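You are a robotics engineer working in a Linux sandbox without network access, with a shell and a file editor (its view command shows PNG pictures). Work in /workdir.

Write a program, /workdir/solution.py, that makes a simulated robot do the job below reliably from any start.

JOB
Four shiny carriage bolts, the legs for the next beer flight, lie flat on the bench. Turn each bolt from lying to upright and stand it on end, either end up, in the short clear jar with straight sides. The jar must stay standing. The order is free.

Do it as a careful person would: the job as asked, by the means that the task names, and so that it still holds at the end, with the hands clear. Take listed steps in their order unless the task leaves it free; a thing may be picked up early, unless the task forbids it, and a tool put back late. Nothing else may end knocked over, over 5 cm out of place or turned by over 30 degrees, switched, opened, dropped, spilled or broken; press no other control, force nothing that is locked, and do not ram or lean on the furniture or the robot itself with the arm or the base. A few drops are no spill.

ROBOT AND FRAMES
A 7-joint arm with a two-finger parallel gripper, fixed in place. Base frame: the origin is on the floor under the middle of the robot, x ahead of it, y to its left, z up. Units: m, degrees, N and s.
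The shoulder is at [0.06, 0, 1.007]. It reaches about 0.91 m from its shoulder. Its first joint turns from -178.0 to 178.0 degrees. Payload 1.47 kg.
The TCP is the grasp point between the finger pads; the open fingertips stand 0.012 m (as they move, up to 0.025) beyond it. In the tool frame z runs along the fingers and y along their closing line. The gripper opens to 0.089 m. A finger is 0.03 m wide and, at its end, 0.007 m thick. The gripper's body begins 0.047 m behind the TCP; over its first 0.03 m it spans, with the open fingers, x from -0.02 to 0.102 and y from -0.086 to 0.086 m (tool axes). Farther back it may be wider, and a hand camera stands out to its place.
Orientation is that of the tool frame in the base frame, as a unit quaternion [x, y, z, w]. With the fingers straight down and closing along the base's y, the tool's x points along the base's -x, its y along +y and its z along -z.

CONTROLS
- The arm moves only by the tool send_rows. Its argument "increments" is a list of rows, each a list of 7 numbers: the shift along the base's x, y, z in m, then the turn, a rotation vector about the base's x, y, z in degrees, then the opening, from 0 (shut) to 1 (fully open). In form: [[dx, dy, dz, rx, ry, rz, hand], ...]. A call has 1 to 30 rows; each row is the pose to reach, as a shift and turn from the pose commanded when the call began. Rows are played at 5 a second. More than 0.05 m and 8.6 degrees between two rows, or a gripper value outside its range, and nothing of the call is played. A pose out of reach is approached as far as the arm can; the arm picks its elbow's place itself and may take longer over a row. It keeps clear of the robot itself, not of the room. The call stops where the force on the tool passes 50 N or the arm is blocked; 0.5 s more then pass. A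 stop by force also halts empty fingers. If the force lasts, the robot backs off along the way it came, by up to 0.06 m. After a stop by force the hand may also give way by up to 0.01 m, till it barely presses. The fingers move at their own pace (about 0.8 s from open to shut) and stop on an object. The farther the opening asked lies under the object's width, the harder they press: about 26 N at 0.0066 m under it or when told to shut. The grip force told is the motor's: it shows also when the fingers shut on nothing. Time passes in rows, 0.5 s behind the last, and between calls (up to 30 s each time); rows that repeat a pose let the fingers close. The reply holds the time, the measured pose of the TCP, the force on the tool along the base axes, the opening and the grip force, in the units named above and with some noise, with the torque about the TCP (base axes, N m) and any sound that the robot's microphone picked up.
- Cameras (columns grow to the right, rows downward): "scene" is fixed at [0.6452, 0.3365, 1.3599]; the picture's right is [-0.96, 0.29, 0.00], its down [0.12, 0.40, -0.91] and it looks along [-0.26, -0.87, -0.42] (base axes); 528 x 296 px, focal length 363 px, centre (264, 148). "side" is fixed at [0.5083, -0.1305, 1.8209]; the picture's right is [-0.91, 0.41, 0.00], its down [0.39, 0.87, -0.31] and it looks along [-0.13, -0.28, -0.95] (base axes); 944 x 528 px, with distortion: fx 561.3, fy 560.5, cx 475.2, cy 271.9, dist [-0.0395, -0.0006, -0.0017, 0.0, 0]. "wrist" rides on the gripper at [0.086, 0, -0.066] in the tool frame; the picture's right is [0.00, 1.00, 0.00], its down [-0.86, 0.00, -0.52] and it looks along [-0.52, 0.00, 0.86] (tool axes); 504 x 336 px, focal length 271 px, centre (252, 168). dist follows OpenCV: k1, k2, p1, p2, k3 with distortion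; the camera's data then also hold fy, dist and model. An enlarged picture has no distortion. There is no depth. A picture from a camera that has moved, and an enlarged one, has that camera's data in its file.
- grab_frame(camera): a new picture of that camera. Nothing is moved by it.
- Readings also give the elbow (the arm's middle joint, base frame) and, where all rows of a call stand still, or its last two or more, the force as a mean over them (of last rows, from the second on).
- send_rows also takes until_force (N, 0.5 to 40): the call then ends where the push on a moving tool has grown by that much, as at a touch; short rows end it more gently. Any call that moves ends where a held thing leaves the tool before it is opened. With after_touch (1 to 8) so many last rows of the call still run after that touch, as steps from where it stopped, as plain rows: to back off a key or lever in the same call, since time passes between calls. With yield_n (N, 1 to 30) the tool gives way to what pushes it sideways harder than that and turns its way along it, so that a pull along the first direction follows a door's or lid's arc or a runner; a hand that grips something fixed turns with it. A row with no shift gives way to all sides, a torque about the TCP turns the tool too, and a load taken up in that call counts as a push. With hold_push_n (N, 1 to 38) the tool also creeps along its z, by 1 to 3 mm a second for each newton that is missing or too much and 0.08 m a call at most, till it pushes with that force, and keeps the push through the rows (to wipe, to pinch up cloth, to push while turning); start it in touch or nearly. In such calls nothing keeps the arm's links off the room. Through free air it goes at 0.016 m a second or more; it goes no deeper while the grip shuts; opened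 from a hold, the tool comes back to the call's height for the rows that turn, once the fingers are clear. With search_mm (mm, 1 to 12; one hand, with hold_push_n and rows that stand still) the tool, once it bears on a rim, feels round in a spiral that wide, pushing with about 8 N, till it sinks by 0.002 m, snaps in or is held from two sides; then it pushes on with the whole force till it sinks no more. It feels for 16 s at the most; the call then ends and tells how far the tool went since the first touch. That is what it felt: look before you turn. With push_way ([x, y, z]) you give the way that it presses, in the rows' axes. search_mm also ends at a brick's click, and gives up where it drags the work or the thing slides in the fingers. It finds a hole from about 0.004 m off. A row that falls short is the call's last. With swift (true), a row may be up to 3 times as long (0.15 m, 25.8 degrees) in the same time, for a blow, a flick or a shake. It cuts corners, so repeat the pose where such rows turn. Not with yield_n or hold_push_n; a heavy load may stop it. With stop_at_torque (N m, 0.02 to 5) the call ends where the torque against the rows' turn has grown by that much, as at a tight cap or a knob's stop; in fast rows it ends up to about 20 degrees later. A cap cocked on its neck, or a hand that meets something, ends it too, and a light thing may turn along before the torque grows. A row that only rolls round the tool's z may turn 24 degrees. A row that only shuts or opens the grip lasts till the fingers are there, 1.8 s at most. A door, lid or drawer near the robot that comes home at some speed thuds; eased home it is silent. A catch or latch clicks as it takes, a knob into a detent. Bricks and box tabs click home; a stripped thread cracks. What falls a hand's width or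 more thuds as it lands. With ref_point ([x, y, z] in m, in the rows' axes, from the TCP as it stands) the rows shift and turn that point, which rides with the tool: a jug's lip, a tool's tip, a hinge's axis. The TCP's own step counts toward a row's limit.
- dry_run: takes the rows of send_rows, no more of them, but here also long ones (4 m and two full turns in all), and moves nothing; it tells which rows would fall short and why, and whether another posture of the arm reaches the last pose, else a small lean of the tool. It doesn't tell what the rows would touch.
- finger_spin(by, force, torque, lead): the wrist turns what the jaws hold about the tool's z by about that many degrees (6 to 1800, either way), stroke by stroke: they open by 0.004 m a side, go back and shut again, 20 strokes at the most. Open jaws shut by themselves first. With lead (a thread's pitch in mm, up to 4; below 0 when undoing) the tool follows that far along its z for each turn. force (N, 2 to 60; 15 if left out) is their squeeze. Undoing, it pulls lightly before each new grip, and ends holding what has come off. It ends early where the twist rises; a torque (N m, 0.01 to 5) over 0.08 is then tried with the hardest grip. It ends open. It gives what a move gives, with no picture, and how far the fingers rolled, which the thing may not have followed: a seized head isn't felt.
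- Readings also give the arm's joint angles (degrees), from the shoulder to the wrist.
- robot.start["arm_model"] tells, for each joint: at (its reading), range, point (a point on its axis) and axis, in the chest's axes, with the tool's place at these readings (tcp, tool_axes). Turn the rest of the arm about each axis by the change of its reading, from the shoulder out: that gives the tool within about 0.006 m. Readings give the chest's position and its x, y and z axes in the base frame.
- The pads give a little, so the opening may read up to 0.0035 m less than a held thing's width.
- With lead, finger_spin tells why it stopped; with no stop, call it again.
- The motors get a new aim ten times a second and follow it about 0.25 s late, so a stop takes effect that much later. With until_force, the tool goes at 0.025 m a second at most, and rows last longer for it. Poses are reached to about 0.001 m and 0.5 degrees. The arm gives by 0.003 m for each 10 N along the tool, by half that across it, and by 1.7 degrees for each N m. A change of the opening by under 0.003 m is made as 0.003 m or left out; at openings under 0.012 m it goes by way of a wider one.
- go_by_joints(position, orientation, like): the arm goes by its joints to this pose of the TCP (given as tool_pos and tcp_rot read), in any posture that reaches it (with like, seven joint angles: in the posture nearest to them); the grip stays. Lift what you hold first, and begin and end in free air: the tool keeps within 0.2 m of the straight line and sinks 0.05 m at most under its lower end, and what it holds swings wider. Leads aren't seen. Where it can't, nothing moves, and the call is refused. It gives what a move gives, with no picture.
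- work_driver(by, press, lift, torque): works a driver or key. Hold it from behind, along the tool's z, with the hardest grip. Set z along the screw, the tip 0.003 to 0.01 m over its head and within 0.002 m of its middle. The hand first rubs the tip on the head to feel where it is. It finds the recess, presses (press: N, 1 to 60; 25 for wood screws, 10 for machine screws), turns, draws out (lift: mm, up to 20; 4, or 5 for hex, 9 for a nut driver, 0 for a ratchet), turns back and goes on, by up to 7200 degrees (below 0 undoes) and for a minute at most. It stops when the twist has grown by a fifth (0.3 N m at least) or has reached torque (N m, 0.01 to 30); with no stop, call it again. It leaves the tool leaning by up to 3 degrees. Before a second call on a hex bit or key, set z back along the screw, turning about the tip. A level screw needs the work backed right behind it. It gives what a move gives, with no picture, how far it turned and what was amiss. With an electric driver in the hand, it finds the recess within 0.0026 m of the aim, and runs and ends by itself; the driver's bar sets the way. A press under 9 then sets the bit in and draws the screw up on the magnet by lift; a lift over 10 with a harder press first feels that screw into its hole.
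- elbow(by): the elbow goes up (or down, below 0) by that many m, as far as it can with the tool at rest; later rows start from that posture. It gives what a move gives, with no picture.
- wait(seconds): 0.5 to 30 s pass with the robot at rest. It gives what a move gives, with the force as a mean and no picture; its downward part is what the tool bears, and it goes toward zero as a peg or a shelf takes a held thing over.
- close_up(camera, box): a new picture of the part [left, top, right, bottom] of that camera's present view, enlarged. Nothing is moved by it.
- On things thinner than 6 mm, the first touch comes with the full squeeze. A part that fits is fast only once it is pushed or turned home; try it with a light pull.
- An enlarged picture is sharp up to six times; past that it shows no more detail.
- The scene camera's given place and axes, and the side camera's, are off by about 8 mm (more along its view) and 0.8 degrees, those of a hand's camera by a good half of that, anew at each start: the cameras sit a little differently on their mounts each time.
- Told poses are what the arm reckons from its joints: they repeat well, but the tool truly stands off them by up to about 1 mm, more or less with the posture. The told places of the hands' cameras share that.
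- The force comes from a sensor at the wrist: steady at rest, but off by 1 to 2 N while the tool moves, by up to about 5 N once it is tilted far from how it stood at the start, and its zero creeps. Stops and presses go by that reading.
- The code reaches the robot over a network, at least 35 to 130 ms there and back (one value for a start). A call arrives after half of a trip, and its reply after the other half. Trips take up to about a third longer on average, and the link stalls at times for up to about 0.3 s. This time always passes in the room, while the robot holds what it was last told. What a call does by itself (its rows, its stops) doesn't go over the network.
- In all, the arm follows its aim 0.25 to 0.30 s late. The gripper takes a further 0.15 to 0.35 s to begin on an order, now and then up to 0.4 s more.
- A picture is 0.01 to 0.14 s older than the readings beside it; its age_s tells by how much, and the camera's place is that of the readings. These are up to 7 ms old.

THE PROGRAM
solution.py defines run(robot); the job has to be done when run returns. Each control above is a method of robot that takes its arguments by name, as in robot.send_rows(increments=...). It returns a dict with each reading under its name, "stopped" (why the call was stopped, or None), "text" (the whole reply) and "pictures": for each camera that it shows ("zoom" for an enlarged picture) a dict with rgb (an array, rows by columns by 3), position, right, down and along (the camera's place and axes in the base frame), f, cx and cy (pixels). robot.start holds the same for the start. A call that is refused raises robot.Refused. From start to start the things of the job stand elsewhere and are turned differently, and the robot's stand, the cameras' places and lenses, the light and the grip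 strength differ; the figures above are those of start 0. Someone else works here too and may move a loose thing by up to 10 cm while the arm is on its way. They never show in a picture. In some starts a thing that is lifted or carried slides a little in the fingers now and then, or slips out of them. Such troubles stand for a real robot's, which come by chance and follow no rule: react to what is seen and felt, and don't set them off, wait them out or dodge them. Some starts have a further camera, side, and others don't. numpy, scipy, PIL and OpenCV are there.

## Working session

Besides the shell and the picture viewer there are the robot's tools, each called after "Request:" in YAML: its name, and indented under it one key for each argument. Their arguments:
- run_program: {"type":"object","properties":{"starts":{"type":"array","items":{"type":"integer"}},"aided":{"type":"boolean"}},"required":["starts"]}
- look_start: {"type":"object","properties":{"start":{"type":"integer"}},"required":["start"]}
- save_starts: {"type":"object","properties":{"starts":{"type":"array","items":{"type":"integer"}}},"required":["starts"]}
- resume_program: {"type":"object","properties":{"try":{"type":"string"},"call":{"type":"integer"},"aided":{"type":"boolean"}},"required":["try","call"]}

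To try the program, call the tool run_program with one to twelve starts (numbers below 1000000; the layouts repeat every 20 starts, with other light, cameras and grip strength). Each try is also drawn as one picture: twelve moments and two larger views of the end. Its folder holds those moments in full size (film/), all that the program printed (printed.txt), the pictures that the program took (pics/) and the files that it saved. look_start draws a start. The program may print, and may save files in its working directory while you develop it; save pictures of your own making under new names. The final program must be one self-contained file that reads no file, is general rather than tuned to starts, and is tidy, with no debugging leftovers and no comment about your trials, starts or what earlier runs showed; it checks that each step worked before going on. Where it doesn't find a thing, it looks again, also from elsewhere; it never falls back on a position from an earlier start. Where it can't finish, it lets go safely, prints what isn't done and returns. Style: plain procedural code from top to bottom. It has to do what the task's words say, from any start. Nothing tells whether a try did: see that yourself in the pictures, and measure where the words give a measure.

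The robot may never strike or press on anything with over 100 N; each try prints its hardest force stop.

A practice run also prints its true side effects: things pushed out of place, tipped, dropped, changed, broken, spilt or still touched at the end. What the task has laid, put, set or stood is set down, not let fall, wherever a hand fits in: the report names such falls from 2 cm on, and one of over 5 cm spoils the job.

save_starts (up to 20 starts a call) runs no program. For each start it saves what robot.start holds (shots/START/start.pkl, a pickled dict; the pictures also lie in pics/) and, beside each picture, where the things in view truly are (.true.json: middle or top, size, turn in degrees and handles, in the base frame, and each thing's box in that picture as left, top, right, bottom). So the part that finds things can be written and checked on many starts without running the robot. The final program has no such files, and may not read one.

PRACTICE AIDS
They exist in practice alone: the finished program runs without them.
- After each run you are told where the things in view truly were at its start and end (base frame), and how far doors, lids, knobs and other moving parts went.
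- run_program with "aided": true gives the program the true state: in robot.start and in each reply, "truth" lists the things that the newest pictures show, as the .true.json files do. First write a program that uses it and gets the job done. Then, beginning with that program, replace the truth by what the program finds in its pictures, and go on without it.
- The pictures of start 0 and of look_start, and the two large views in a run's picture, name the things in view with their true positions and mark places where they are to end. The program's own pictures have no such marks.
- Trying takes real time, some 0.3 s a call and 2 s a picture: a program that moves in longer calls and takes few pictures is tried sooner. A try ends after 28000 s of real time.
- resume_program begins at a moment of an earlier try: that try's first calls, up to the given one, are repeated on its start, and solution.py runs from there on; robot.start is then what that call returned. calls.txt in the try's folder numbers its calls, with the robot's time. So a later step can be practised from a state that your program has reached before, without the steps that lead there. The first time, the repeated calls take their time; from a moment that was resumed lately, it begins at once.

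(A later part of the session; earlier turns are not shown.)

View /workdir/runs/008_start24/film.png

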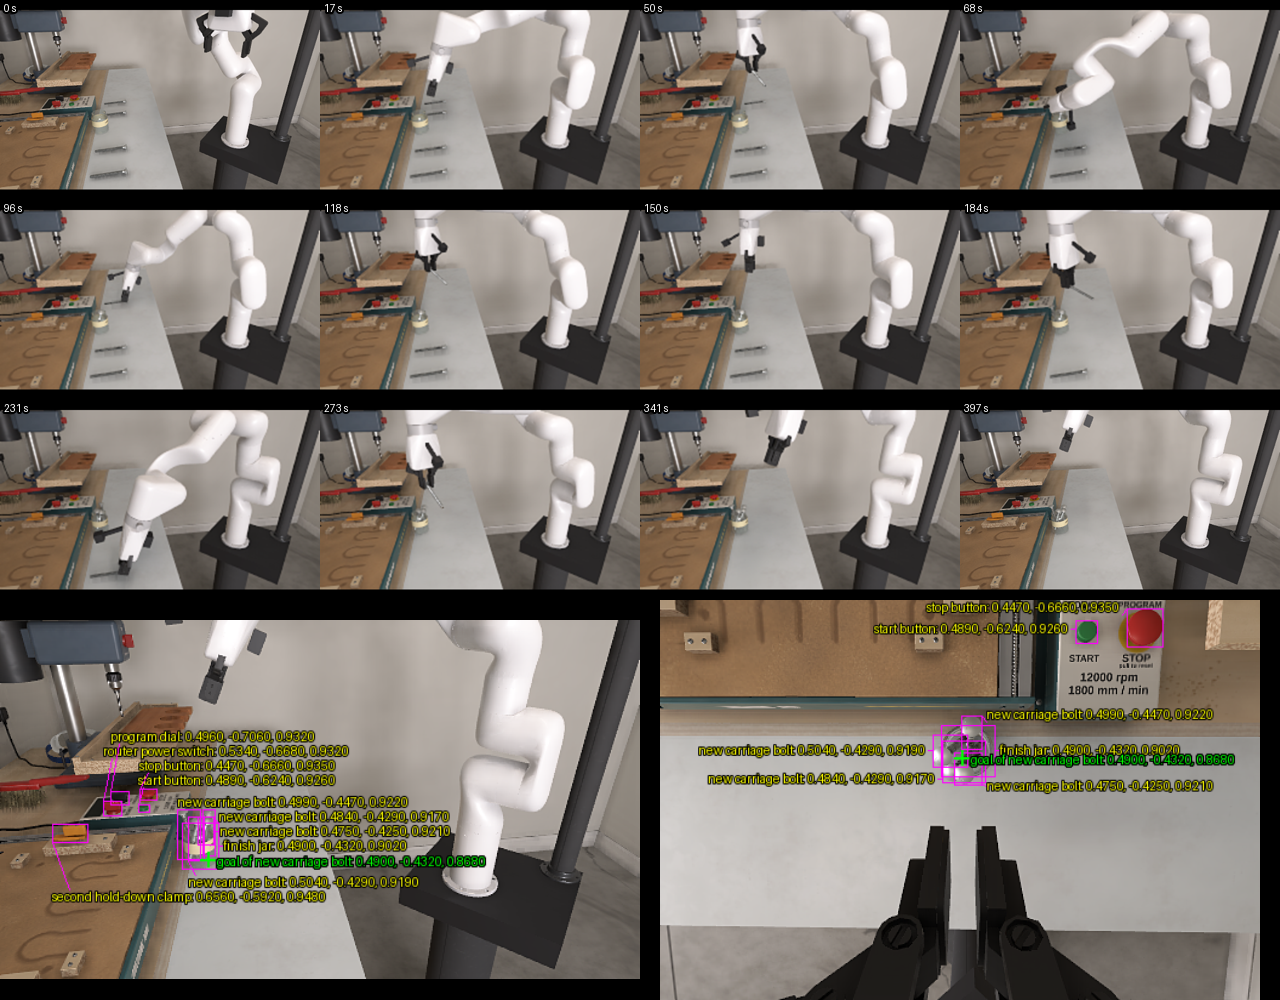

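```bash
cd /workdir && wc -l main.py && sed -n 1,420p main.py
```

```text
923 main.py
"""Stands four carriage bolts, head up, in the short clear jar.

All is found with the wrist camera. Each bolt is taken by the rim of its head, turned upright,
measured in the hand, and lowered until its tip touches the jar's floor. It is let go leaning a
little outward against the rim, which leaves the middle free for the next one.
Units are m and degrees. The state of the job is kept in one record, w.
"""
from types import SimpleNamespace

import cv2
import numpy as np
from scipy import ndimage
from scipy.optimize import least_squares
from scipy.spatial.transform import Rotation
LOGF = open('log.txt', 'w') if __name__ != 'main' else None  #D
def log(*a): print(*[np.round(v, 4) if isinstance(v, (np.ndarray, float, np.floating)) else v for v in a], file=LOGF, flush=True)  #D

UP = np.array([0.0, 0.0, 1.0])
TOOL_Y = np.array([0.0, 1.0, 0.0])
SHOULDER = np.array([0.06, 0.0, 1.007])

# The bolts. Their length runs from the rim of the head to the tip.
BOLTS = 4
BOLT_LENGTH = 0.110
THREAD_LENGTH = 0.100
THREAD_PITCH = 0.0254 / 16
SHAFT_R = 0.0048
HEAD_R = 0.011
SLOPE = (HEAD_R - SHAFT_R) / BOLT_LENGTH

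# The jar. Its rings (radius, height) are the edges of neck, shoulder, label and base.
JAR_R = 0.032
JAR_HEIGHT = 0.084
JAR_FLOOR = 0.0055
MOUTH_R = 0.0254
JAR_RINGS = [(0.025, 0.083), (0.0272, 0.083), (0.025, 0.076), (0.027, 0.076),
             (0.0292, 0.068), (0.0317, 0.060), (0.032, 0.039), (0.031, 0.002)]

# The hand, in mm in the tool frame: boxes that hold it, and the outline of an open finger.
HAND_BOXES = [((-16, 16), (-23, 23), (-14, 25)), ((-8, 8), (-29, 29), (-45, 17)),
              ((-7, 7), (-67, 67), (-70, -30)), ((-27, 27), (-50, 50), (-85, -47)),
              ((-37, 37), (-50, 50), (-190, -85)), ((-57, -33), (-17, 17), (-118, -79)),
              ((74, 108), (-17, 17), (-98, -65))]
HAND = np.vstack([np.reshape(np.meshgrid(*[np.linspace(a, b, (b - a) // 7 + 1) for a, b in box]),
                             (3, -1)).T for box in HAND_BOXES]) / 1000
FINGER_EDGES = np.array([[(14, 3, 11.5), (14, 6, 11.5)], [(-10, 0, 11), (10, 0, 11)],
                         [(-14.7, 0, -8), (-14.7, 0, 6)], [(15, 7.1, 9), (15, 7.1, 0)]]) / 1000
FULL_GAP = 0.089
OPEN_GAP = 0.033
RELEASE_GAP = 0.029

# Heights over the bench.
SURVEY_HEIGHT = 0.45    # of the camera, for a wide view
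LOOK_HEIGHT = 0.27      # of the camera, for a close view
CARRY_HEIGHT = 0.185    # of the TCP, with the fingers down
TURN_HEIGHT = 0.25      # of the TCP, while a bolt hangs from the fingers
HOVER_HEIGHT = 0.135    # of the tip of a hanging bolt

USUAL_BENCH_HEIGHT = 0.86   # a first guess only; the height is then seen and felt
PICK_PITCH = 72
TIP_RADIUS = 0.009          # a standing bolt's tip lies this far from the jar's middle
LEAN = 7.5
SPOTS = (0, 85, -85, 180)   # places round the rim, from the far side to the hand's side


class Setback(Exception):
    """A step didn't work. The message tells what was seen or felt."""


# ---------------------------------------------------------------- geometry

def unit(v):
    return v / np.linalg.norm(v)


def level(azimuth):
    """The level unit vector, or vectors, of that azimuth."""
    a = np.radians(azimuth)
    return np.stack([np.cos(a), np.sin(a), np.zeros_like(a)], -1)


def bearing(v):
    return np.degrees(np.arctan2(v[1], v[0]))


def wrap(angle):
    return (angle + 180) % 360 - 180


def apart(a, b):
    """The distance between points as seen from above."""
    return np.linalg.norm((a - b)[..., :2], axis=-1)


def at_height(p, z):
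    return np.array([p[0], p[1], z])


def tool_axes(yaw, pitch):
    """The tool's axes with its camera side toward yaw, and its fingers pitched down by pitch."""
    c, s = np.cos(np.radians(pitch)), np.sin(np.radians(pitch))
    x, z = level(yaw) * s + UP * c, level(yaw) * c - UP * s
    return np.column_stack([x, np.cross(z, x), z])


def yaw_of(R):
    return bearing(R[:, 1]) + 90


def tool_for(hold, head, axis, yaw):
    """The tool pose that puts the held bolt's head at head, with its shaft along axis."""
    R = Rotation.align_vectors([axis, level(yaw - 90)], [hold.axis, TOOL_Y], [np.inf, 1])[0]
    return head - R.apply(hold.head), R.as_matrix()


def lying_axis(azimuth):
    return unit(level(azimuth) - UP * SLOPE)


def in_reach(p, R):
    """Whether the wrist is neither too far from the shoulder nor too near it at this pose."""
    back = p - 0.247 * R[:, 2] - SHOULDER
    along = back @ R[:, 2]
    return 0.22 < np.hypot(along, np.linalg.norm(back - along * R[:, 2]) - 0.076) < 0.63


def room(points, posts):
    """The least distance from points to upright posts, given as (top's middle, radius)."""
    return min([np.maximum(apart(points, top) - radius, points[:, 2] - top[2]).min()
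                for top, radius in posts], default=1.0)


def bolt_posts(bolt):
    shaft = bolt.head + np.linspace(0.01, BOLT_LENGTH, 11)[:, None] * lying_axis(bolt.azimuth)
    return [(bolt.head + UP * HEAD_R, HEAD_R)] + [(p + UP * SHAFT_R, 0.006) for p in shaft]


def head_posts(w):
    return [(bolt.head + UP * 0.005, HEAD_R) for bolt in w.standing]


def obstacles(w):
    posts = [(w.jar + UP * JAR_HEIGHT, JAR_R)] + head_posts(w)
    return posts + [post for bolt in w.lying for post in bolt_posts(bolt)]


# ---------------------------------------------------------------- pictures

def shifted(cam, mount):
    """The camera, shifted and turned in its own axes by the six numbers of mount."""
    axes = Rotation.from_rotvec(mount[3:]).as_matrix() @ cam.axes
    return SimpleNamespace(**{**vars(cam), "place": cam.place + mount[:3] @ cam.axes, "axes": axes})


def camera_of(picture):
    rgb = picture["rgb"].astype(np.float32)
    return SimpleNamespace(
        grey=rgb.mean(2), image=np.log(rgb + 10).mean(2), place=np.array(picture["position"]),
        axes=np.array([picture["right"], picture["down"], picture["along"]]),
        focal=picture["f"], centre=np.array([picture["cx"], picture["cy"]]) - 0.5)


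def in_tool_frame(w, cam):
    """The same picture, from the wrist camera's told place in the tool frame."""
    return SimpleNamespace(**{**vars(cam), "place": w.eye.place, "axes": w.eye.axes})


def project(cam, points):
    d = (points - cam.place) @ cam.axes.T
    return cam.centre + cam.focal * d[..., :2] / np.maximum(d[..., 2:], 1e-6)


def in_view(cam, points, margin=0):
    uv = project(cam, points)
    return ((uv >= margin) & (uv < np.array(cam.image.shape[::-1]) - margin)).all(-1)


def pixels(image, uv):
    return ndimage.map_coordinates(image, [uv[..., 1], uv[..., 0]], order=1, mode="nearest")


def sample(cam, points):
    return pixels(cam.image, project(cam, points))


def plan_view(cam, middle, half, step, z):
    """The picture laid on a level square at height z, and that square's points."""
    g = np.arange(-half, half + step / 2, step)
    x, y = np.meshgrid(middle[0] + g, middle[1] + g)
    points = np.stack([x, y, np.full_like(x, z)], -1)
    return sample(cam, points), points


def peaks(score, spacing, least, most):
    top = (score == ndimage.maximum_filter(score, spacing)) & (score > least)
    return sorted(zip(*np.nonzero(top)), key=lambda i: -score[i])[:most]


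def slopes(image, sigma):
    return [ndimage.gaussian_filter(image, sigma, order=order) for order in ((0, 1), (1, 0))]


def take_picture(w):
    return shifted(camera_of(w.robot.grab_frame(camera="wrist")["pictures"]["wrist"]), w.mount)


def enlarge(w, cam, points):
    """A new, enlarged picture of the part of the view of cam that holds these points."""
    uv = project(cam, np.reshape(points, (-1, 3)))
    size = np.array(cam.image.shape[::-1])
    box = [*np.clip(uv.min(0), 0, size - 30), *np.clip(uv.max(0) + 1, 30, size)]
    reply = w.robot.close_up(camera="wrist", box=[int(v) for v in box])
    return shifted(camera_of(reply["pictures"]["zoom"]), w.mount)


# ---------------------------------------------------------------- the camera's mount

def fit_mount(cam, gap):
    """How the camera sits off its told place, from the outline of the open fingers.

    cam is in the tool frame. Gives None if the outline doesn't fit.
    """
    share = np.linspace(0, 1, 12)[:, None]
    finger = np.array([a + (b - a) * share for a, b in FINGER_EDGES]) + TOOL_Y * gap / 2
    points = np.vstack([finger, finger * [1, -1, 1]])
    uv = project(cam, points)
    run = uv[:, -1] - uv[:, 0]
    out = run[:, ::-1] * [1, -1] / np.linalg.norm(run, axis=1, keepdims=True)
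    inside = uv.reshape(2, -1, 2).mean(1).repeat(len(FINGER_EDGES), 0)
    out = (out * np.sign(((uv.mean(1) - inside) * out).sum(1, keepdims=True)))[:, None]

    steps = np.arange(-0.012, 0.0121, 0.0008)
    shifts = np.reshape(np.meshgrid(steps, steps, steps[::2]), (3, -1)).T
    uv = project(cam, points[:, ::3] - (shifts @ cam.axes)[:, None, None])
    contrast = pixels(cam.image, uv + 2 * out) - pixels(cam.image, uv - 2 * out)
    mount = np.r_[shifts[np.minimum(contrast, 0.7).mean((1, 2)).argmax()], 0, 0, 0]

    grey = ndimage.gaussian_filter(cam.grey, 0.7)
    offsets = np.arange(-3.5, 3.6, 0.25)
    for _ in range(2):
        uv = project(shifted(cam, mount), points)
        rise = np.diff(pixels(grey, uv[:, :, None] + out[:, :, None] * offsets[:, None]))
        rise = np.maximum(rise - rise.max(-1, keepdims=True) / 2, 0) + 1e-9
        edge = uv + out * ((rise @ (offsets[1:] - 0.125)) / rise.sum(-1))[..., None]

        def misfit(m):
            return ((project(shifted(cam, m), points) - edge) * out).sum(-1).ravel()

        mount = least_squares(lambda m: np.r_[misfit(m), m[:3] / 0.004, m[3:] / 0.005], mount,
                              loss="soft_l1", x_scale=0.004).x
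    log('mount', mount * 1000, np.percentile(np.abs(misfit(mount)), 80))  #D
    return mount if np.percentile(np.abs(misfit(mount)), 80) < 0.8 else None


# ---------------------------------------------------------------- bolts in pictures

def bolt_guesses(cam, bench):
    """Middles and azimuths of dark bars of a bolt's size with plain bench round them."""
    plan, points = plan_view(cam, cam.place, 1.2 * (cam.place[2] - bench), 0.002, bench + 0.008)
    n = len(plan)
    rough = np.abs(cv2.GaussianBlur(plan, (0, 0), 0.6) - cv2.GaussianBlur(plan, (0, 0), 1.5))
    scores = []
    for azimuth in range(0, 180, 4):
        turn = cv2.getRotationMatrix2D((n // 2, n // 2), azimuth, 1)
        core = cv2.blur(cv2.warpAffine(plan, turn, (n, n)), (15, 5))
        dark = np.minimum(np.roll(core, 8, 0), np.roll(core, -8, 0)) - core
        dark = np.min([np.roll(dark, k, 1) for k in (-15, 0, 15)], 0)
        turned = cv2.warpAffine(rough, turn, (n, n))
        side, end = cv2.blur(turned, (55, 5)), cv2.blur(turned, (3, 7))
        around = sum(np.roll(side, 11 * k, 0) + np.roll(end, 33 * k, 1) for k in (-1, 1))
        score = np.clip(dark, 0, 0.15) * cv2.blur(turned, (55, 7)) / (around + 0.01)
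        scores.append(cv2.warpAffine(score, cv2.invertAffineTransform(turn), (n, n)))
    best = np.max(scores, 0) * in_view(cam, points, 15) * (apart(points, SHOULDER) < 0.8)
    azimuths = 4.0 * np.argmax(scores, 0)
    log('  bolt guesses', np.array([best[i] for i in peaks(best, 13, 0.04, 10)]).round(2))  #D
    return [(points[i], azimuths[i]) for i in peaks(best, 13, 0.04, 10)]


def thread_wave(strip, s):
    """A strip of picture along a shaft, with the thread's period brought to a standstill."""
    step = s[1] - s[0]
    ripple = strip - ndimage.gaussian_filter1d(strip, 0.001 / step, 0)
    wave = ripple * np.exp(2j * np.pi * s / THREAD_PITCH)[:, None]
    return ndimage.gaussian_filter(wave, (0.0016 / step, 1))


def middle_line(thread, s, t):
    """Offset (at s = 0) and slope of the band of a shaft's width that holds the most thread."""
    step = t[1] - t[0]
    band = np.minimum(thread, 0.6 * np.percentile(thread, 90))
    band = ndimage.uniform_filter1d(band, int(2 * SHAFT_R / step) | 1, 1, mode="constant")
    band = ndimage.gaussian_filter1d(band, 2, 1)
    offset, slope = (g.ravel() for g in np.meshgrid(t, np.arange(-0.16, 0.16, 0.002)))
    rows = np.arange(0, len(s), 8)
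    columns = (offset[:, None] + slope[:, None] * (s[rows] - s.mean()) - t[0]) / step
    best = pixels(band, np.stack(np.broadcast_arrays(columns, rows), -1)).sum(1).argmax()
    return offset[best] - slope[best] * s.mean(), slope[best]


def fit_lying(cam, middle, azimuth, bench):
    """The bolt that lies near this guess, or None. Its thread tells that it is one."""
    s, t = np.arange(-0.08, 0.08, 0.00025), np.arange(-0.016, 0.0161, 0.00025)
    core, crest = np.abs(s) < 0.035, np.abs(t) < 0.0025
    middle, axis = at_height(middle, bench + 0.0105), level(azimuth)
    for stage in ("line", "ends", "line"):
        strip = sample(cam, middle + s[:, None, None] * axis + t[:, None] * level(azimuth + 90))
        wave = thread_wave(strip, s)
        thread = np.abs(wave)
        strength = np.median(thread[core][:, crest])
        threaded = ndimage.binary_closing(thread[:, crest].mean(1) > 0.45 * strength, np.ones(8))
        runs = ndimage.label(threaded)[0]
        run = s[runs == np.bincount(runs[core], minlength=2)[1:].argmax() + 1]
        if len(run) == 0:
            return None
        tip = run[-1]
        if stage == "line":
            offset, slope = middle_line(thread[core], s[core], t)
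            middle = middle + offset * level(azimuth + 90)
            azimuth += np.degrees(slope)
            axis = level(azimuth)
        else:
            sides = np.abs(slopes(strip, 1.5)[0])[:, np.abs(t) < 0.006].mean(1)
            necks = [sides[np.abs(s - at) < 0.004].sum() for at in (run[-1] - 0.104, run[0] + 0.104)]
            if necks[1] > necks[0]:
                azimuth, tip = azimuth + 180, -run[0]
            middle = middle + level(azimuth) * (tip - BOLT_LENGTH / 2)
            axis = lying_axis(azimuth)

    line = wave[core][:, crest].mean(1)
    stretch = np.arange(0.9, 1.1, 0.0005)
    tone = np.abs(np.exp(2j * np.pi * np.outer(stretch - 1, s[core]) / THREAD_PITCH) @ line)
    beside = min(np.median(thread[core][:, side * t > 0.007]) for side in (-1, 1))
    log('    fit_lying', middle, 'snr', round(strength / (beside + 1e-9), 1), 'tone', round(tone.max() / np.abs(line).sum(), 2), 'len', run[-1] - run[0], 'stretch', stretch[tone.argmax()])  #D
    if (strength < 4 * beside or tone.max() < 0.8 * np.abs(line).sum()
            or abs((run[-1] - run[0]) * stretch[tone.argmax()] - THREAD_LENGTH) > 0.008):
        return None
    head = middle + level(azimuth) * (tip - BOLT_LENGTH)
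    return SimpleNamespace(head=at_height(head, bench + HEAD_R), azimuth=wrap(azimuth),
                           bench=bench + (cam.place[2] - middle[2]) * (1 - stretch[tone.argmax()]))


def middle_of(bolt):
    return bolt.head + level(bolt.azimuth) * BOLT_LENGTH / 2


def inspect_bolt(w, cam, middle, azimuth):
    corners = [middle + a * level(azimuth) + b * level(azimuth + 90)
               for a in (-0.075, 0.075) for b in (-0.02, 0.02)]
    return fit_lying(enlarge(w, cam, corners), middle, azimuth, w.bench)


def fit_held(cam, hold):
    """The bolt's line in the tool frame, or None if no thread is seen.

    The thread is finer in the picture where it is farther away, which gives the line's depth.
    """
    def way(angle):
        return np.stack([np.sin(angle), np.zeros_like(angle), np.cos(angle)], -1)

    angle = np.arctan2(hold.axis[0], hold.axis[2])
    s, t = np.arange(0.018, 0.10, 0.0002), np.arange(-0.014, 0.0141, 0.0002)
    start = hold.head * [1, 0, 1]
    s = s[in_view(cam, start + s[:, None] * way(angle), 2)]
    if len(s) < 150:
        return None
    strip = sample(cam, start + s[:, None, None] * way(angle) + t[:, None] * TOOL_Y)
    thread = np.max([np.abs(thread_wave(strip, s * k)) for k in (0.85, 1, 1.15)], 0)
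    offset, slope = middle_line(thread, s, t)
    points = start + s[:, None] * way(angle) + (offset + slope * s)[:, None] * TOOL_Y
    ripple = sample(cam, points[:, None] + t[np.abs(t) < 0.002, None] * TOOL_Y).mean(1)
    ripple -= ndimage.gaussian_filter1d(ripple, 6)
    ripple /= np.sqrt(ndimage.gaussian_filter1d(ripple ** 2, 15) / 2) + 1e-4
    rays = (points - cam.place).T

    def tone(angle, depth):
        normal = way(angle - np.pi / 2)
        distance = normal @ (start - cam.place) + depth - 0.0028    # to the thread's near side
        along = distance[..., None] * (way(angle) @ rays) / (normal @ rays)
        return np.abs((np.exp(2j * np.pi * along / THREAD_PITCH) * ripple).mean(-1))

    depth = 0.0
    for span in (1, 0.04):
        angles, depths = (g.ravel() for g in np.meshgrid(
            angle + span * np.radians(np.linspace(-25, 25, 101)),
            depth + span * np.linspace(-0.01, 0.01, 51)))
        tones = tone(angles, depths)
        angle, depth = angles[tones.argmax()], depths[tones.argmax()]
    log('    held angle', round(np.degrees(angle), 1), 'depth', depth, 'y', offset, slope, 'tone', round(tones.max(), 2))  #D
    if tones.max() < 0.55:
        return None
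    return SimpleNamespace(head=start + depth * way(angle - np.pi / 2) + offset * TOOL_Y,
                           axis=unit(way(angle) + slope * TOOL_Y), gap=hold.gap)


# ---------------------------------------------------------------- the jar in pictures

def jar_scores(cam, middle, half, step, bench):
    """For each place of a square on the bench, how well the jar's rings would fit the edges."""
    score = 0
    for radius, height in JAR_RINGS:
        plan, points = plan_view(cam, middle, half, step, bench + height)
        gx, gy = slopes(plan, 0.8)
        strength = (1 - 1 / (1 + (gx ** 2 + gy ** 2) / 0.008 ** 2)) * in_view(cam, points)
        n = int(radius / step) + 3
        y, x = np.mgrid[-n:n + 1, -n:n + 1]
        ring = np.exp(-(np.hypot(x, y) - radius / step) ** 2)
        ring /= ring.sum() * 4 * len(JAR_RINGS)
        edge_angle, ring_angle = np.arctan2(gy, gx), np.arctan2(y, x)
        score += sum(cv2.filter2D(strength * wave(k * edge_angle), -1, ring * wave(k * ring_angle))
                     for k in (2, 4, 6, 8) for wave in (np.cos, np.sin))
    return score, points


def jar_guesses(cam, bench):
    score, points = jar_scores(cam, cam.place, cam.place[2] - bench, 0.002, bench)
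    score[apart(points, SHOULDER) > 0.8] = 0
    log('  jar guesses', np.array([score[i] for i in peaks(score, 21, 0.12, 3)]).round(2))  #D
    return [at_height(points[i], bench) for i in peaks(score, 21, 0.12, 3)]
```

```bash
cd /workdir && sed -n 420,900p main.py
```

```text
def bolts_in_jar(cam, jar):
    """The bolts that stand in the jar, by the outlines of their heads."""
    way, lean, skew, slack = (g.ravel() for g in np.meshgrid(
        np.arange(0, 360, 1.5), np.radians([3, 7, 11, 16, 21, 25, 29]), [-30, 0, 30],
        np.arange(-0.0028, 0.0022, 0.0007)))
    upward = level(way + skew) * np.sin(lean)[:, None] + UP * np.cos(lean)[:, None]
    rest = jar + level(way) * (MOUTH_R - SHAFT_R + slack)[:, None] + UP * JAR_HEIGHT
    tip = rest - upward * (JAR_HEIGHT - JAR_FLOOR) / upward[:, 2:]
    head = tip + upward * BOLT_LENGTH
    across = level(way + skew + 90)
    circle = level(np.arange(0, 360, 9.0))[:, :2] * (HEAD_R - 0.0002)
    uv = project(cam, head[:, None] + circle @ np.stack([across, np.cross(upward, across)], 1))

    gx, gy = np.subtract(slopes(cam.image, 1), slopes(cam.image, 3))
    busy = ndimage.gaussian_filter(1 - 1 / (1 + (gx ** 2 + gy ** 2) / 0.02 ** 2), 2)
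    gx, gy = pixels(gx, uv), pixels(gy, uv)
    run = np.roll(uv, 1, 1) - np.roll(uv, -1, 1)
    power = gx ** 2 + gy ** 2 + 1e-12
    agreement = (gx * run[..., 1] - gy * run[..., 0]) ** 2 / (run ** 2).sum(-1) / power
    score = (agreement ** 6 * power / (power + 0.004 ** 2)).mean(1)
    score -= 0.7 * pixels(busy, 0.75 * uv + 0.25 * uv.mean(1, keepdims=True)).mean(1)

    bolts = []
    while len(bolts) < BOLTS and score.max() > 0.4:
        best = score.argmax()
        log('    head', round(score[best], 2), 'r', apart(head[best], jar), 'az', round(bearing(head[best] - jar)), 'lean', round(np.degrees(lean[best])))  #D
        bolts.append(SimpleNamespace(head=head[best], tip=tip[best]))
        score[apart(head, head[best]) < 0.017] = 0
    return bolts


def inspect_jar(w, cam, guess):
    """The jar's place near this guess and the bolts in it, or None if it isn't there."""
    box = [guess + level(a) * r + UP * z for a in range(0, 360, 45)
           for r, z in ((0.045, 0), (0.052, 0.115))]
    close = enlarge(w, cam, box)
    score, points = jar_scores(close, guess, 0.055, 0.0004, w.bench)
    score[apart(points, guess) > 0.015] = 0
    jar = at_height(points[np.unravel_index(score.argmax(), score.shape)], w.bench)
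    bolts = bolts_in_jar(close, jar) if score.max() > 0.12 else []
    log('    jar', jar, 'score', round(score.max(), 2), len(bolts))  #D
    return (jar, bolts) if score.max() > 0.28 - 0.035 * max(len(bolts), w.placed) else None


def spot_jar(w, cam):
    for guess in jar_guesses(cam, w.bench):
        seen = inspect_jar(w, cam, guess)
        if seen:
            return seen
    return None


# ---------------------------------------------------------------- moving

def tool_pose(w):
    return np.array(w.now["tool_pos"]), Rotation.from_quat(w.now["tcp_rot"]).as_matrix()


def holding(w):
    return w.hold is not None and abs(w.now["finger_gap"] - w.hold.gap) < 0.004


def move(w, p, R, step=0.03, touch=None):
    """Goes straight to a pose. With touch (N) it ends at a push, and then gives True."""
    guard = {"until_force": touch} if touch else {}
    while True:
        p0, R0 = tool_pose(w)
        whole = np.r_[p - p0, Rotation.from_matrix(R @ R0.T).as_rotvec(degrees=True)]
        n = int(max(np.linalg.norm(whole[:3]) / step, np.linalg.norm(whole[3:]) / 6)) + 1
        rows = [[*(whole * min(k / n, 1)).tolist(), w.opening] for k in range(1, n + 2)]
        w.now = w.robot.send_rows(increments=rows[:30], **guard)
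        if w.now["stopped"]: log('  stop', w.now['t'], w.now['stopped'][:150], w.now['tool_pos'], w.now['contact_force'])  #D
        if w.hold is not None and (not holding(w) or "left the tool" in str(w.now["stopped"])):
            raise Setback("the bolt has left the fingers")
        if w.now["stopped"]:
            if touch:
                return True
            raise Setback(w.now["stopped"])
        if n <= 30 or "out of reach" in w.now["text"]:
            break
    p0, R0 = tool_pose(w)
    if np.linalg.norm(p - p0) > 0.008 or Rotation.from_matrix(R @ R0.T).magnitude() > 0.07:
        log('  short', w.now['text'][:600])  #D
        raise Setback("the arm fell short of its pose")
    return False


def set_gap(w, gap):
    w.opening = gap / FULL_GAP
    w.now = w.robot.send_rows(increments=[[0, 0, 0, 0, 0, 0, w.opening]] * 4)


def rise(w, height):
    """Goes straight up to this height over the bench, if the TCP is lower."""
    p, R = tool_pose(w)
    if p[2] < w.bench + height - 0.01:
        move(w, at_height(p, w.bench + height), R, step=0.02)


def lower(w, p, R, beyond):
    """Goes down to a pose and up to beyond past it, till a touch. Gives the height left to it."""
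    for goal, step, touch in ((p + UP * 0.012, 0.02, 4), (p - UP * beyond, 0.0015, 2.5)):
        touched_at = np.inf
        while tool_pose(w)[0][2] > goal[2] and move(w, goal, R, step, touch):
            height = tool_pose(w)[0][2] - p[2]
            if height < 0.004 or height > touched_at - 0.003:
                return height
            touched_at = height     # an early touch has to be felt twice
            move(w, tool_pose(w)[0] + UP * 0.004, R)
            step = 0.002
    return tool_pose(w)[0][2] - p[2]


def view_pose(w, spot, height, pitch=PICK_PITCH):
    """The tool pose that puts the camera at this height straight over a spot of the bench."""
    R = tool_axes(bearing(spot - SHOULDER), pitch)
    return at_height(spot, w.bench + height) - R @ w.eye.place, R


def view_from(w, spot, height, pitch=PICK_PITCH):
    move(w, *view_pose(w, spot, height, pitch))
    return take_picture(w)


def turning_place(w, toward):
    """A place beside the jar, on the side of toward, where the hand has room to turn over."""
    place = w.jar + 0.1 * level(bearing(toward - w.jar))
    radius = np.clip(apart(place, SHOULDER), 0.33, 0.56)
    return at_height(SHOULDER + radius * level(bearing(place - SHOULDER)), w.bench + TURN_HEIGHT)


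def point_down(w):
    """Lifts the hand clear and, if it lies level, turns it back to fingers down."""
    R = tool_pose(w)[1]
    if R[2, 2] < -0.8:
        rise(w, CARRY_HEIGHT)
        return
    rise(w, TURN_HEIGHT)
    move(w, w.turn_at, R)
    move(w, w.turn_at, tool_axes(yaw_of(R), 90))
    move(w, w.turn_at, tool_axes(bearing(w.turn_at - SHOULDER), 85))


# ---------------------------------------------------------------- finding things

def first_heading(w):
    """The direction in which the fixed camera sees the bench best."""
    cam = camera_of(w.robot.start["pictures"]["scene"])
    ways = level(np.arange(-180, 180, 3.0))
    points = np.vstack([at_height(SHOULDER, w.bench) + ways * r for r in (0.4, 0.5, 0.6, 0.7)])
    weight = in_view(cam, points) / np.linalg.norm(points - cam.place, axis=1) ** 3
    return bearing(weight @ (points - SHOULDER))


def get_ready(w):
    """Takes a posture with the camera outward, and finds how the camera sits on the hand."""
    w.heading = first_heading(w)
    p, R = view_pose(w, SHOULDER + 0.5 * level(w.heading), SURVEY_HEIGHT, 65)
    w.now = w.robot.go_by_joints(position=p.tolist(),
                                 orientation=Rotation.from_matrix(R).as_quat().tolist(),
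                                 like=[float(w.heading), -10, 0, 100, 0, 65, 0])
    set_gap(w, FULL_GAP)
    for turn in (0, -15, 15, -30, 30):
        cam = view_from(w, SHOULDER + 0.55 * level(w.heading + turn), SURVEY_HEIGHT, 65)
        mount = fit_mount(in_tool_frame(w, cam), w.now["finger_gap"])
        if mount is not None:
            w.mount = mount
            return
    raise Setback("the fingers can't be made out in the wrist camera")


def note_bolts(w, cam):
    """Adds the lying bolts of this picture that aren't known yet."""
    for middle, azimuth in bolt_guesses(cam, w.bench):
        if len(w.lying) + len(w.standing) >= BOLTS:
            return
        if all(apart(middle, middle_of(known)) > 0.015 for known in w.lying):
            bolt = inspect_bolt(w, cam, middle, azimuth)
            if bolt and all(apart(bolt.head, known.head) > 0.012 for known in w.lying):
                log('  bolt', bolt.head, round(bolt.azimuth, 1), bolt.bench)  #D
                w.lying.append(bolt)


def survey(w):
    """Looks over the bench from one place after another till the jar and all bolts are known."""
    set_gap(w, 0.01)
    for turn, radius in ((0, 0.55), (0, 0.5), (-22, 0.55), (22, 0.55), (-12, 0.42), (12, 0.42),
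                         (-40, 0.48), (40, 0.48), (-60, 0.45), (60, 0.45), (0, 0.6)):
        log('survey', turn, radius, w.heading)  #D
        cam = view_from(w, SHOULDER + radius * level(w.heading + turn), SURVEY_HEIGHT, 65)
        first_sight = not w.lying and not w.places
        note_bolts(w, cam)
        if first_sight and w.lying:
            w.heading = bearing(np.mean([middle_of(bolt) for bolt in w.lying], 0) - SHOULDER)
            w.bench = np.median([bolt.bench for bolt in w.lying])
        if w.jar is None:
            w.jar, w.standing = spot_jar(w, cam) or (None, w.standing)
        if w.jar is not None and len(w.lying) + len(w.standing) >= BOLTS:
            return


def look_at_jar(w, aside=0.0):
    """Finds the jar anew from close by, from beside it by aside. Follows it if it was moved."""
    for height in (LOOK_HEIGHT, 0.36, LOOK_HEIGHT, 0.36, LOOK_HEIGHT):
        spot = w.jar + aside * level(bearing(w.jar - SHOULDER) + 90)
        cam = view_from(w, spot, height)
        seen = inspect_jar(w, cam, at_height(w.jar, w.bench)) or spot_jar(w, cam)
        if seen:
            moved = apart(seen[0], w.jar)
            w.jar, w.standing = seen
            if moved < 0.015 and height == LOOK_HEIGHT:
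                return
    w.jar = None
    raise Setback("the jar isn't where it was")


def look_at_bolt(w, bolt):
    """Finds a lying bolt anew from close by."""
    cam = view_from(w, middle_of(bolt), LOOK_HEIGHT)
    seen = inspect_bolt(w, cam, middle_of(bolt), bolt.azimuth)
    if seen is None:
        raise Setback("a bolt isn't where it was")
    log('  close', seen.head, round(seen.azimuth, 1), seen.bench, 'moved', apart(seen.head, bolt.head))  #D
    return seen


# ---------------------------------------------------------------- picking up and laying down

def finger_depth(pitch):
    """How far the lowest corner of a finger lies under the TCP."""
    return 0.013 * abs(np.cos(np.radians(pitch))) + 0.0215 * np.sin(np.radians(pitch)) + 0.0035


def plan_grip(w, bolt, along, yaw, pitch):
    """A grip at along from the head, with the fingers on the bench, and the room that it has."""
    R, axis = tool_axes(yaw, pitch), lying_axis(bolt.azimuth)
    point = at_height(bolt.head, w.bench + HEAD_R) + along * axis
    x = -0.016 * np.cos(np.radians(pitch))
    z = (point[2] - w.bench - finger_depth(pitch) - x * R[2, 0]) / R[2, 2]
    p = point - R @ [x, 0, z]
    hold = SimpleNamespace(head=np.array([x, 0, z + 0.0015]) - along * axis @ R, axis=axis @ R,
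                           gap=2 * SHAFT_R if along else 2 * HEAD_R)
    others = [other for other in w.lying if apart(other.head, bolt.head) > 0.012]
    space = room(p + HAND @ R.T, obstacles(SimpleNamespace(**{**vars(w), "lying": others})))
    reachable = (abs(wrap(yaw - bearing(p - SHOULDER))) < 100 and in_reach(p, R)
                 and in_reach(at_height(p, w.bench + CARRY_HEIGHT), R))
    return SimpleNamespace(p=p, R=R, pitch=pitch, hold=hold, room=space if reachable else -1)


def head_grip(w, bolt):
    return plan_grip(w, bolt, 0, bolt.azimuth, PICK_PITCH)


def shaft_grip(w, bolt):
    """The grip on the shaft that has room enough and is nearest to the bolt's balance point."""
    def worth(along, flip, pitch):
        space = plan_grip(w, bolt, along, bolt.azimuth + flip, pitch).room
        return min(space, 0.015) - 0.1 * abs(along - 0.05) - 1e-4 * abs(pitch - 90) - 1e-5 * flip

    along, flip, pitch = max(((along, flip, pitch) for along in np.arange(0.03, 0.095, 0.01)
                              for flip in (0, 180) for pitch in (90, 70, 110)),
                             key=lambda choice: worth(*choice))
    return plan_grip(w, bolt, along, bolt.azimuth + flip, pitch)


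def pick_up(w, grip):
    """Feels for the bench with the open fingers, shuts them on the bolt and lifts it."""
    w.opening = OPEN_GAP / FULL_GAP
    move(w, at_height(grip.p, w.bench + CARRY_HEIGHT), grip.R)
    height = lower(w, grip.p, grip.R, 0.01)
    log('  touch', height, w.now['joint angles'])  #D
    if abs(height) > 0.007:
        raise Setback(f"the fingers came to rest {height * 1000:.0f} mm off the bench's height")
    w.bench += height
    move(w, grip.p + UP * (height + 0.0015), grip.R)
    set_gap(w, 0)
    log('  gap', w.now['finger_gap'])  #D
    if abs(w.now["finger_gap"] - grip.hold.gap) > 0.003:
        gap = w.now["finger_gap"]
        set_gap(w, OPEN_GAP)
        raise Setback(f"the fingers shut to {gap * 1000:.0f} mm, which doesn't fit the bolt")
    w.hold = grip.hold
    move(w, grip.p + UP * 0.03, grip.R, step=0.008)
    rise(w, CARRY_HEIGHT)


def lay_down(w, place):
    """Lays the held bolt where one has lain, as near to the same way round as the wrist allows."""
    p, R = tool_pose(w)
    flip = 0 if w.hold.axis[0] > 0 else 180
    outward = bearing(place.head - SHOULDER)
    yaw = outward + np.clip(wrap(place.azimuth + flip - outward), -130, 130)
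    head = at_height(middle_of(place) - level(yaw - flip) * BOLT_LENGTH / 2, w.bench + HEAD_R)
    goal, R_goal = tool_for(w.hold, head, lying_axis(yaw - flip), yaw)
    above = at_height(goal, w.bench + CARRY_HEIGHT)
    halfway = (p + above) / 2
    move(w, halfway, Rotation.from_rotvec(UP * wrap(bearing(halfway - SHOULDER) - yaw_of(R)),
                                          degrees=True).as_matrix() @ R)
    move(w, above, R_goal)
    height = lower(w, goal, R_goal, 0.008)
    log('  laid', height)  #D
    if height > 0.02:
        raise Setback("something is in the way where the bolt was to be laid")
    w.hold = None
    set_gap(w, OPEN_GAP)
    rise(w, CARRY_HEIGHT)
    return SimpleNamespace(head=head, azimuth=yaw - flip)


def shift_bolt(w, bolt):
    """Lays a bolt whose head can't be got at in a place where a head can."""
    def space(place):
        shaft = place.head + np.linspace(0, BOLT_LENGTH, 12)[:, None] * level(place.azimuth)
        return min(room(shaft, obstacles(w)) - 0.03, head_grip(w, place).room, 0.03)

    place = max(w.places, key=lambda place: space(place) - 0.01 * apart(place.head, bolt.head),
                default=None)
    grip = shaft_grip(w, bolt)
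    log('  shift', grip.room, grip.pitch, grip.hold.head, place)  #D
    if place is None or space(place) < 0.008 or grip.room < 0.002:
        raise Setback("there is no room for the hand at a bolt")
    w.origin = bolt
    pick_up(w, grip)
    w.lying.append(lay_down(w, place))


# ---------------------------------------------------------------- standing a bolt in the jar

def standing_line(w, way):
    """Tip and upward axis of a bolt that stands in the jar and leans toward the azimuth way."""
    tip = at_height(w.jar, w.bench + JAR_FLOOR) + TIP_RADIUS * level(way)
    return tip, unit(UP + np.tan(np.radians(LEAN)) * level(way))


def standing_pose(w, way, yaw):
    tip, upward = standing_line(w, way)
    return tool_for(w.hold, tip + upward * BOLT_LENGTH, -upward, yaw)


def choose_spot(w, blocked):
    """The way that the bolt is to lean and the hand's yaw, clear of all that is there."""
    # The hand comes in from the side, the more so the nearer the jar is to the robot.
    ahead = bearing(w.jar - SHOULDER) - np.interp(apart(w.jar, SHOULDER), [0.36, 0.6], [85, 60])
    wanted = SPOTS[min(max(len(w.standing), w.placed), BOLTS - 1)]
    share = np.linspace(0, 1, 23)[:, None]
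    shafts = [bolt.tip + (bolt.head - bolt.tip) * share for bolt in w.standing
              if apart(bolt.head, w.jar) > 0.029]
    shafts += [tip + upward * BOLT_LENGTH * share for tip, upward in
               (standing_line(w, bearing(bolt.head - w.jar)) for bolt in w.standing
                if apart(bolt.head, w.jar) <= 0.029)]
    posts = head_posts(w) + [post for bolt in w.lying for post in bolt_posts(bolt)]

    def cost(spot, swing):
        tip, upward = standing_line(w, ahead + spot)
        shaft = tip + upward * BOLT_LENGTH * share
        between = min([np.linalg.norm(shaft[:, None] - other, axis=-1).min() for other in shafts],
                      default=1) - 2 * SHAFT_R
        p, R = standing_pose(w, ahead + spot, ahead + swing + 180)
        tight = max(0, 0.006 - room(p + HAND @ R.T, posts)) + 2 * max(0, 0.001 - between)
        tried = sum(abs(wrap(ahead + spot - way)) < 25 or abs(wrap(ahead + swing + 180 - yaw)) < 5
                    for way, yaw in blocked)
        reachable = in_reach(p, R) and in_reach(p + UP * HOVER_HEIGHT, R)
        return (1000 * tight + abs(wrap(spot - wanted)) / 10 + abs(swing) / 30 + 20 * tried
                + (0 if reachable else 100))

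    spot, swing = min(((spot, swing) for spot in range(-180, 180, 5) for swing in range(-30, 31, 10)),
                      key=lambda choice: cost(*choice))
    log('  spot', spot, swing, 'cost', cost(spot, swing), 'way', ahead + spot)  #D
    return ahead + spot, ahead + swing + 180


def measure_hold(w):
    """Finds how the bolt lies in the fingers now. Gives how far its tip is from where it was."""
    for _ in range(2):
        reply = w.robot.close_up(camera="wrist", box=[72, 0, 432, 240])
        cam = shifted(in_tool_frame(w, camera_of(reply["pictures"]["zoom"])), w.mount)
        hold = fit_held(cam, w.hold)
        if hold is not None:
            change = hold.head - w.hold.head + (hold.axis - w.hold.axis) * BOLT_LENGTH
            w.hold = hold
            return np.linalg.norm(change)
    raise Setback("the bolt's thread can't be seen in the fingers")


def stand_in_jar(w):
    """Turns the held bolt upright, sets its tip on the jar's floor and lets it go."""
    blocked, doubted = [], False
    for _ in range(4):
        outward = bearing(w.jar - SHOULDER)
        look_at_jar(w, np.copysign(0.06, wrap(bearing(w.origin.head - SHOULDER) - outward)))
        measure_hold(w)
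        way, yaw = choose_spot(w, blocked)
        w.turn_at = turning_place(w, w.origin.head)
        move(w, w.turn_at, tool_axes(yaw, 90))
        move(w, w.turn_at, standing_pose(w, way, yaw)[1])
        measure_hold(w)
        for _ in range(4):
            p, R = standing_pose(w, way, yaw)
            move(w, p + UP * (HOVER_HEIGHT - JAR_FLOOR), R, step=0.02)
            if measure_hold(w) < 0.002:
                break
        p, R = standing_pose(w, way, yaw)
        move(w, p + UP * (HOVER_HEIGHT - JAR_FLOOR), R)
        height = lower(w, p, R, 0.008)
        log('  floor', w.now['t'], height, w.now['joint angles'], w.now['contact_force'])  #D
        if height > 0.008:
            print(f"The bolt met something {height * 1000:.0f} mm over the jar's floor.")
            blocked.append((way, yaw))
        elif height < -0.004 and not doubted:
            print("The bolt went deeper than the jar's floor; looking for the jar again.")
            doubted = True
        else:
            w.hold = None
            set_gap(w, RELEASE_GAP)
            w.placed += 1
            move(w, tool_pose(w)[0] + standing_line(w, way)[1] * 0.04, R, step=0.008)
            point_down(w)
            return
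        point_down(w)
    raise Setback("the bolt doesn't go down to the jar's floor")


# ---------------------------------------------------------------- the job

def do_next_bolt(w):
    """Takes the bolt with the most room at its head to the jar, or to a better place."""
    bolt = max(w.lying, key=lambda bolt: min(head_grip(w, bolt).room, 0.05)
               - 0.01 * apart(bolt.head, w.jar))
    w.lying = [other for other in w.lying if other is not bolt]
    w.opening = OPEN_GAP / FULL_GAP
    bolt = look_at_bolt(w, bolt)
    grip = head_grip(w, bolt)
    log('bolt', w.now['t'], bolt.head, 'room', grip.room)  #D
    if grip.room < 0.008:
        shift_bolt(w, bolt)
        return
    w.origin = bolt
    pick_up(w, grip)
    w.places.append(bolt)
    stand_in_jar(w)
    look_at_jar(w)


def recover(w):
    """After a setback: gets the hand up and empty. A bolt still held is laid back."""
    if not holding(w):
        w.hold = None
        set_gap(w, OPEN_GAP)
    point_down(w)
    if w.hold is not None:
        lay_down(w, w.origin)
    w.lying = []
    if w.jar is not None:
        look_at_jar(w)


def do_job(w):
    """Works till all bolts are seen in the jar, or no more is found, or too much went wrong."""
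    troubled = False
    for _ in range(20):
        try:
            if troubled:
                recover(w)
                troubled = False
            if len(w.standing) == BOLTS:
                return
            if w.jar is None or not w.lying:
                survey(w)
                if w.jar is None or not w.lying:
                    return
                look_at_jar(w)
            do_next_bolt(w)
        except (Setback, w.robot.Refused) as trouble:
            print(f"Setback: {trouble}.")
            log('SETBACK', w.now['t'], trouble)  #D
            troubled = True


def run(robot):
    p, R = np.array(robot.start["tool_pos"]), Rotation.from_quat(robot.start["tcp_rot"]).as_matrix()
```

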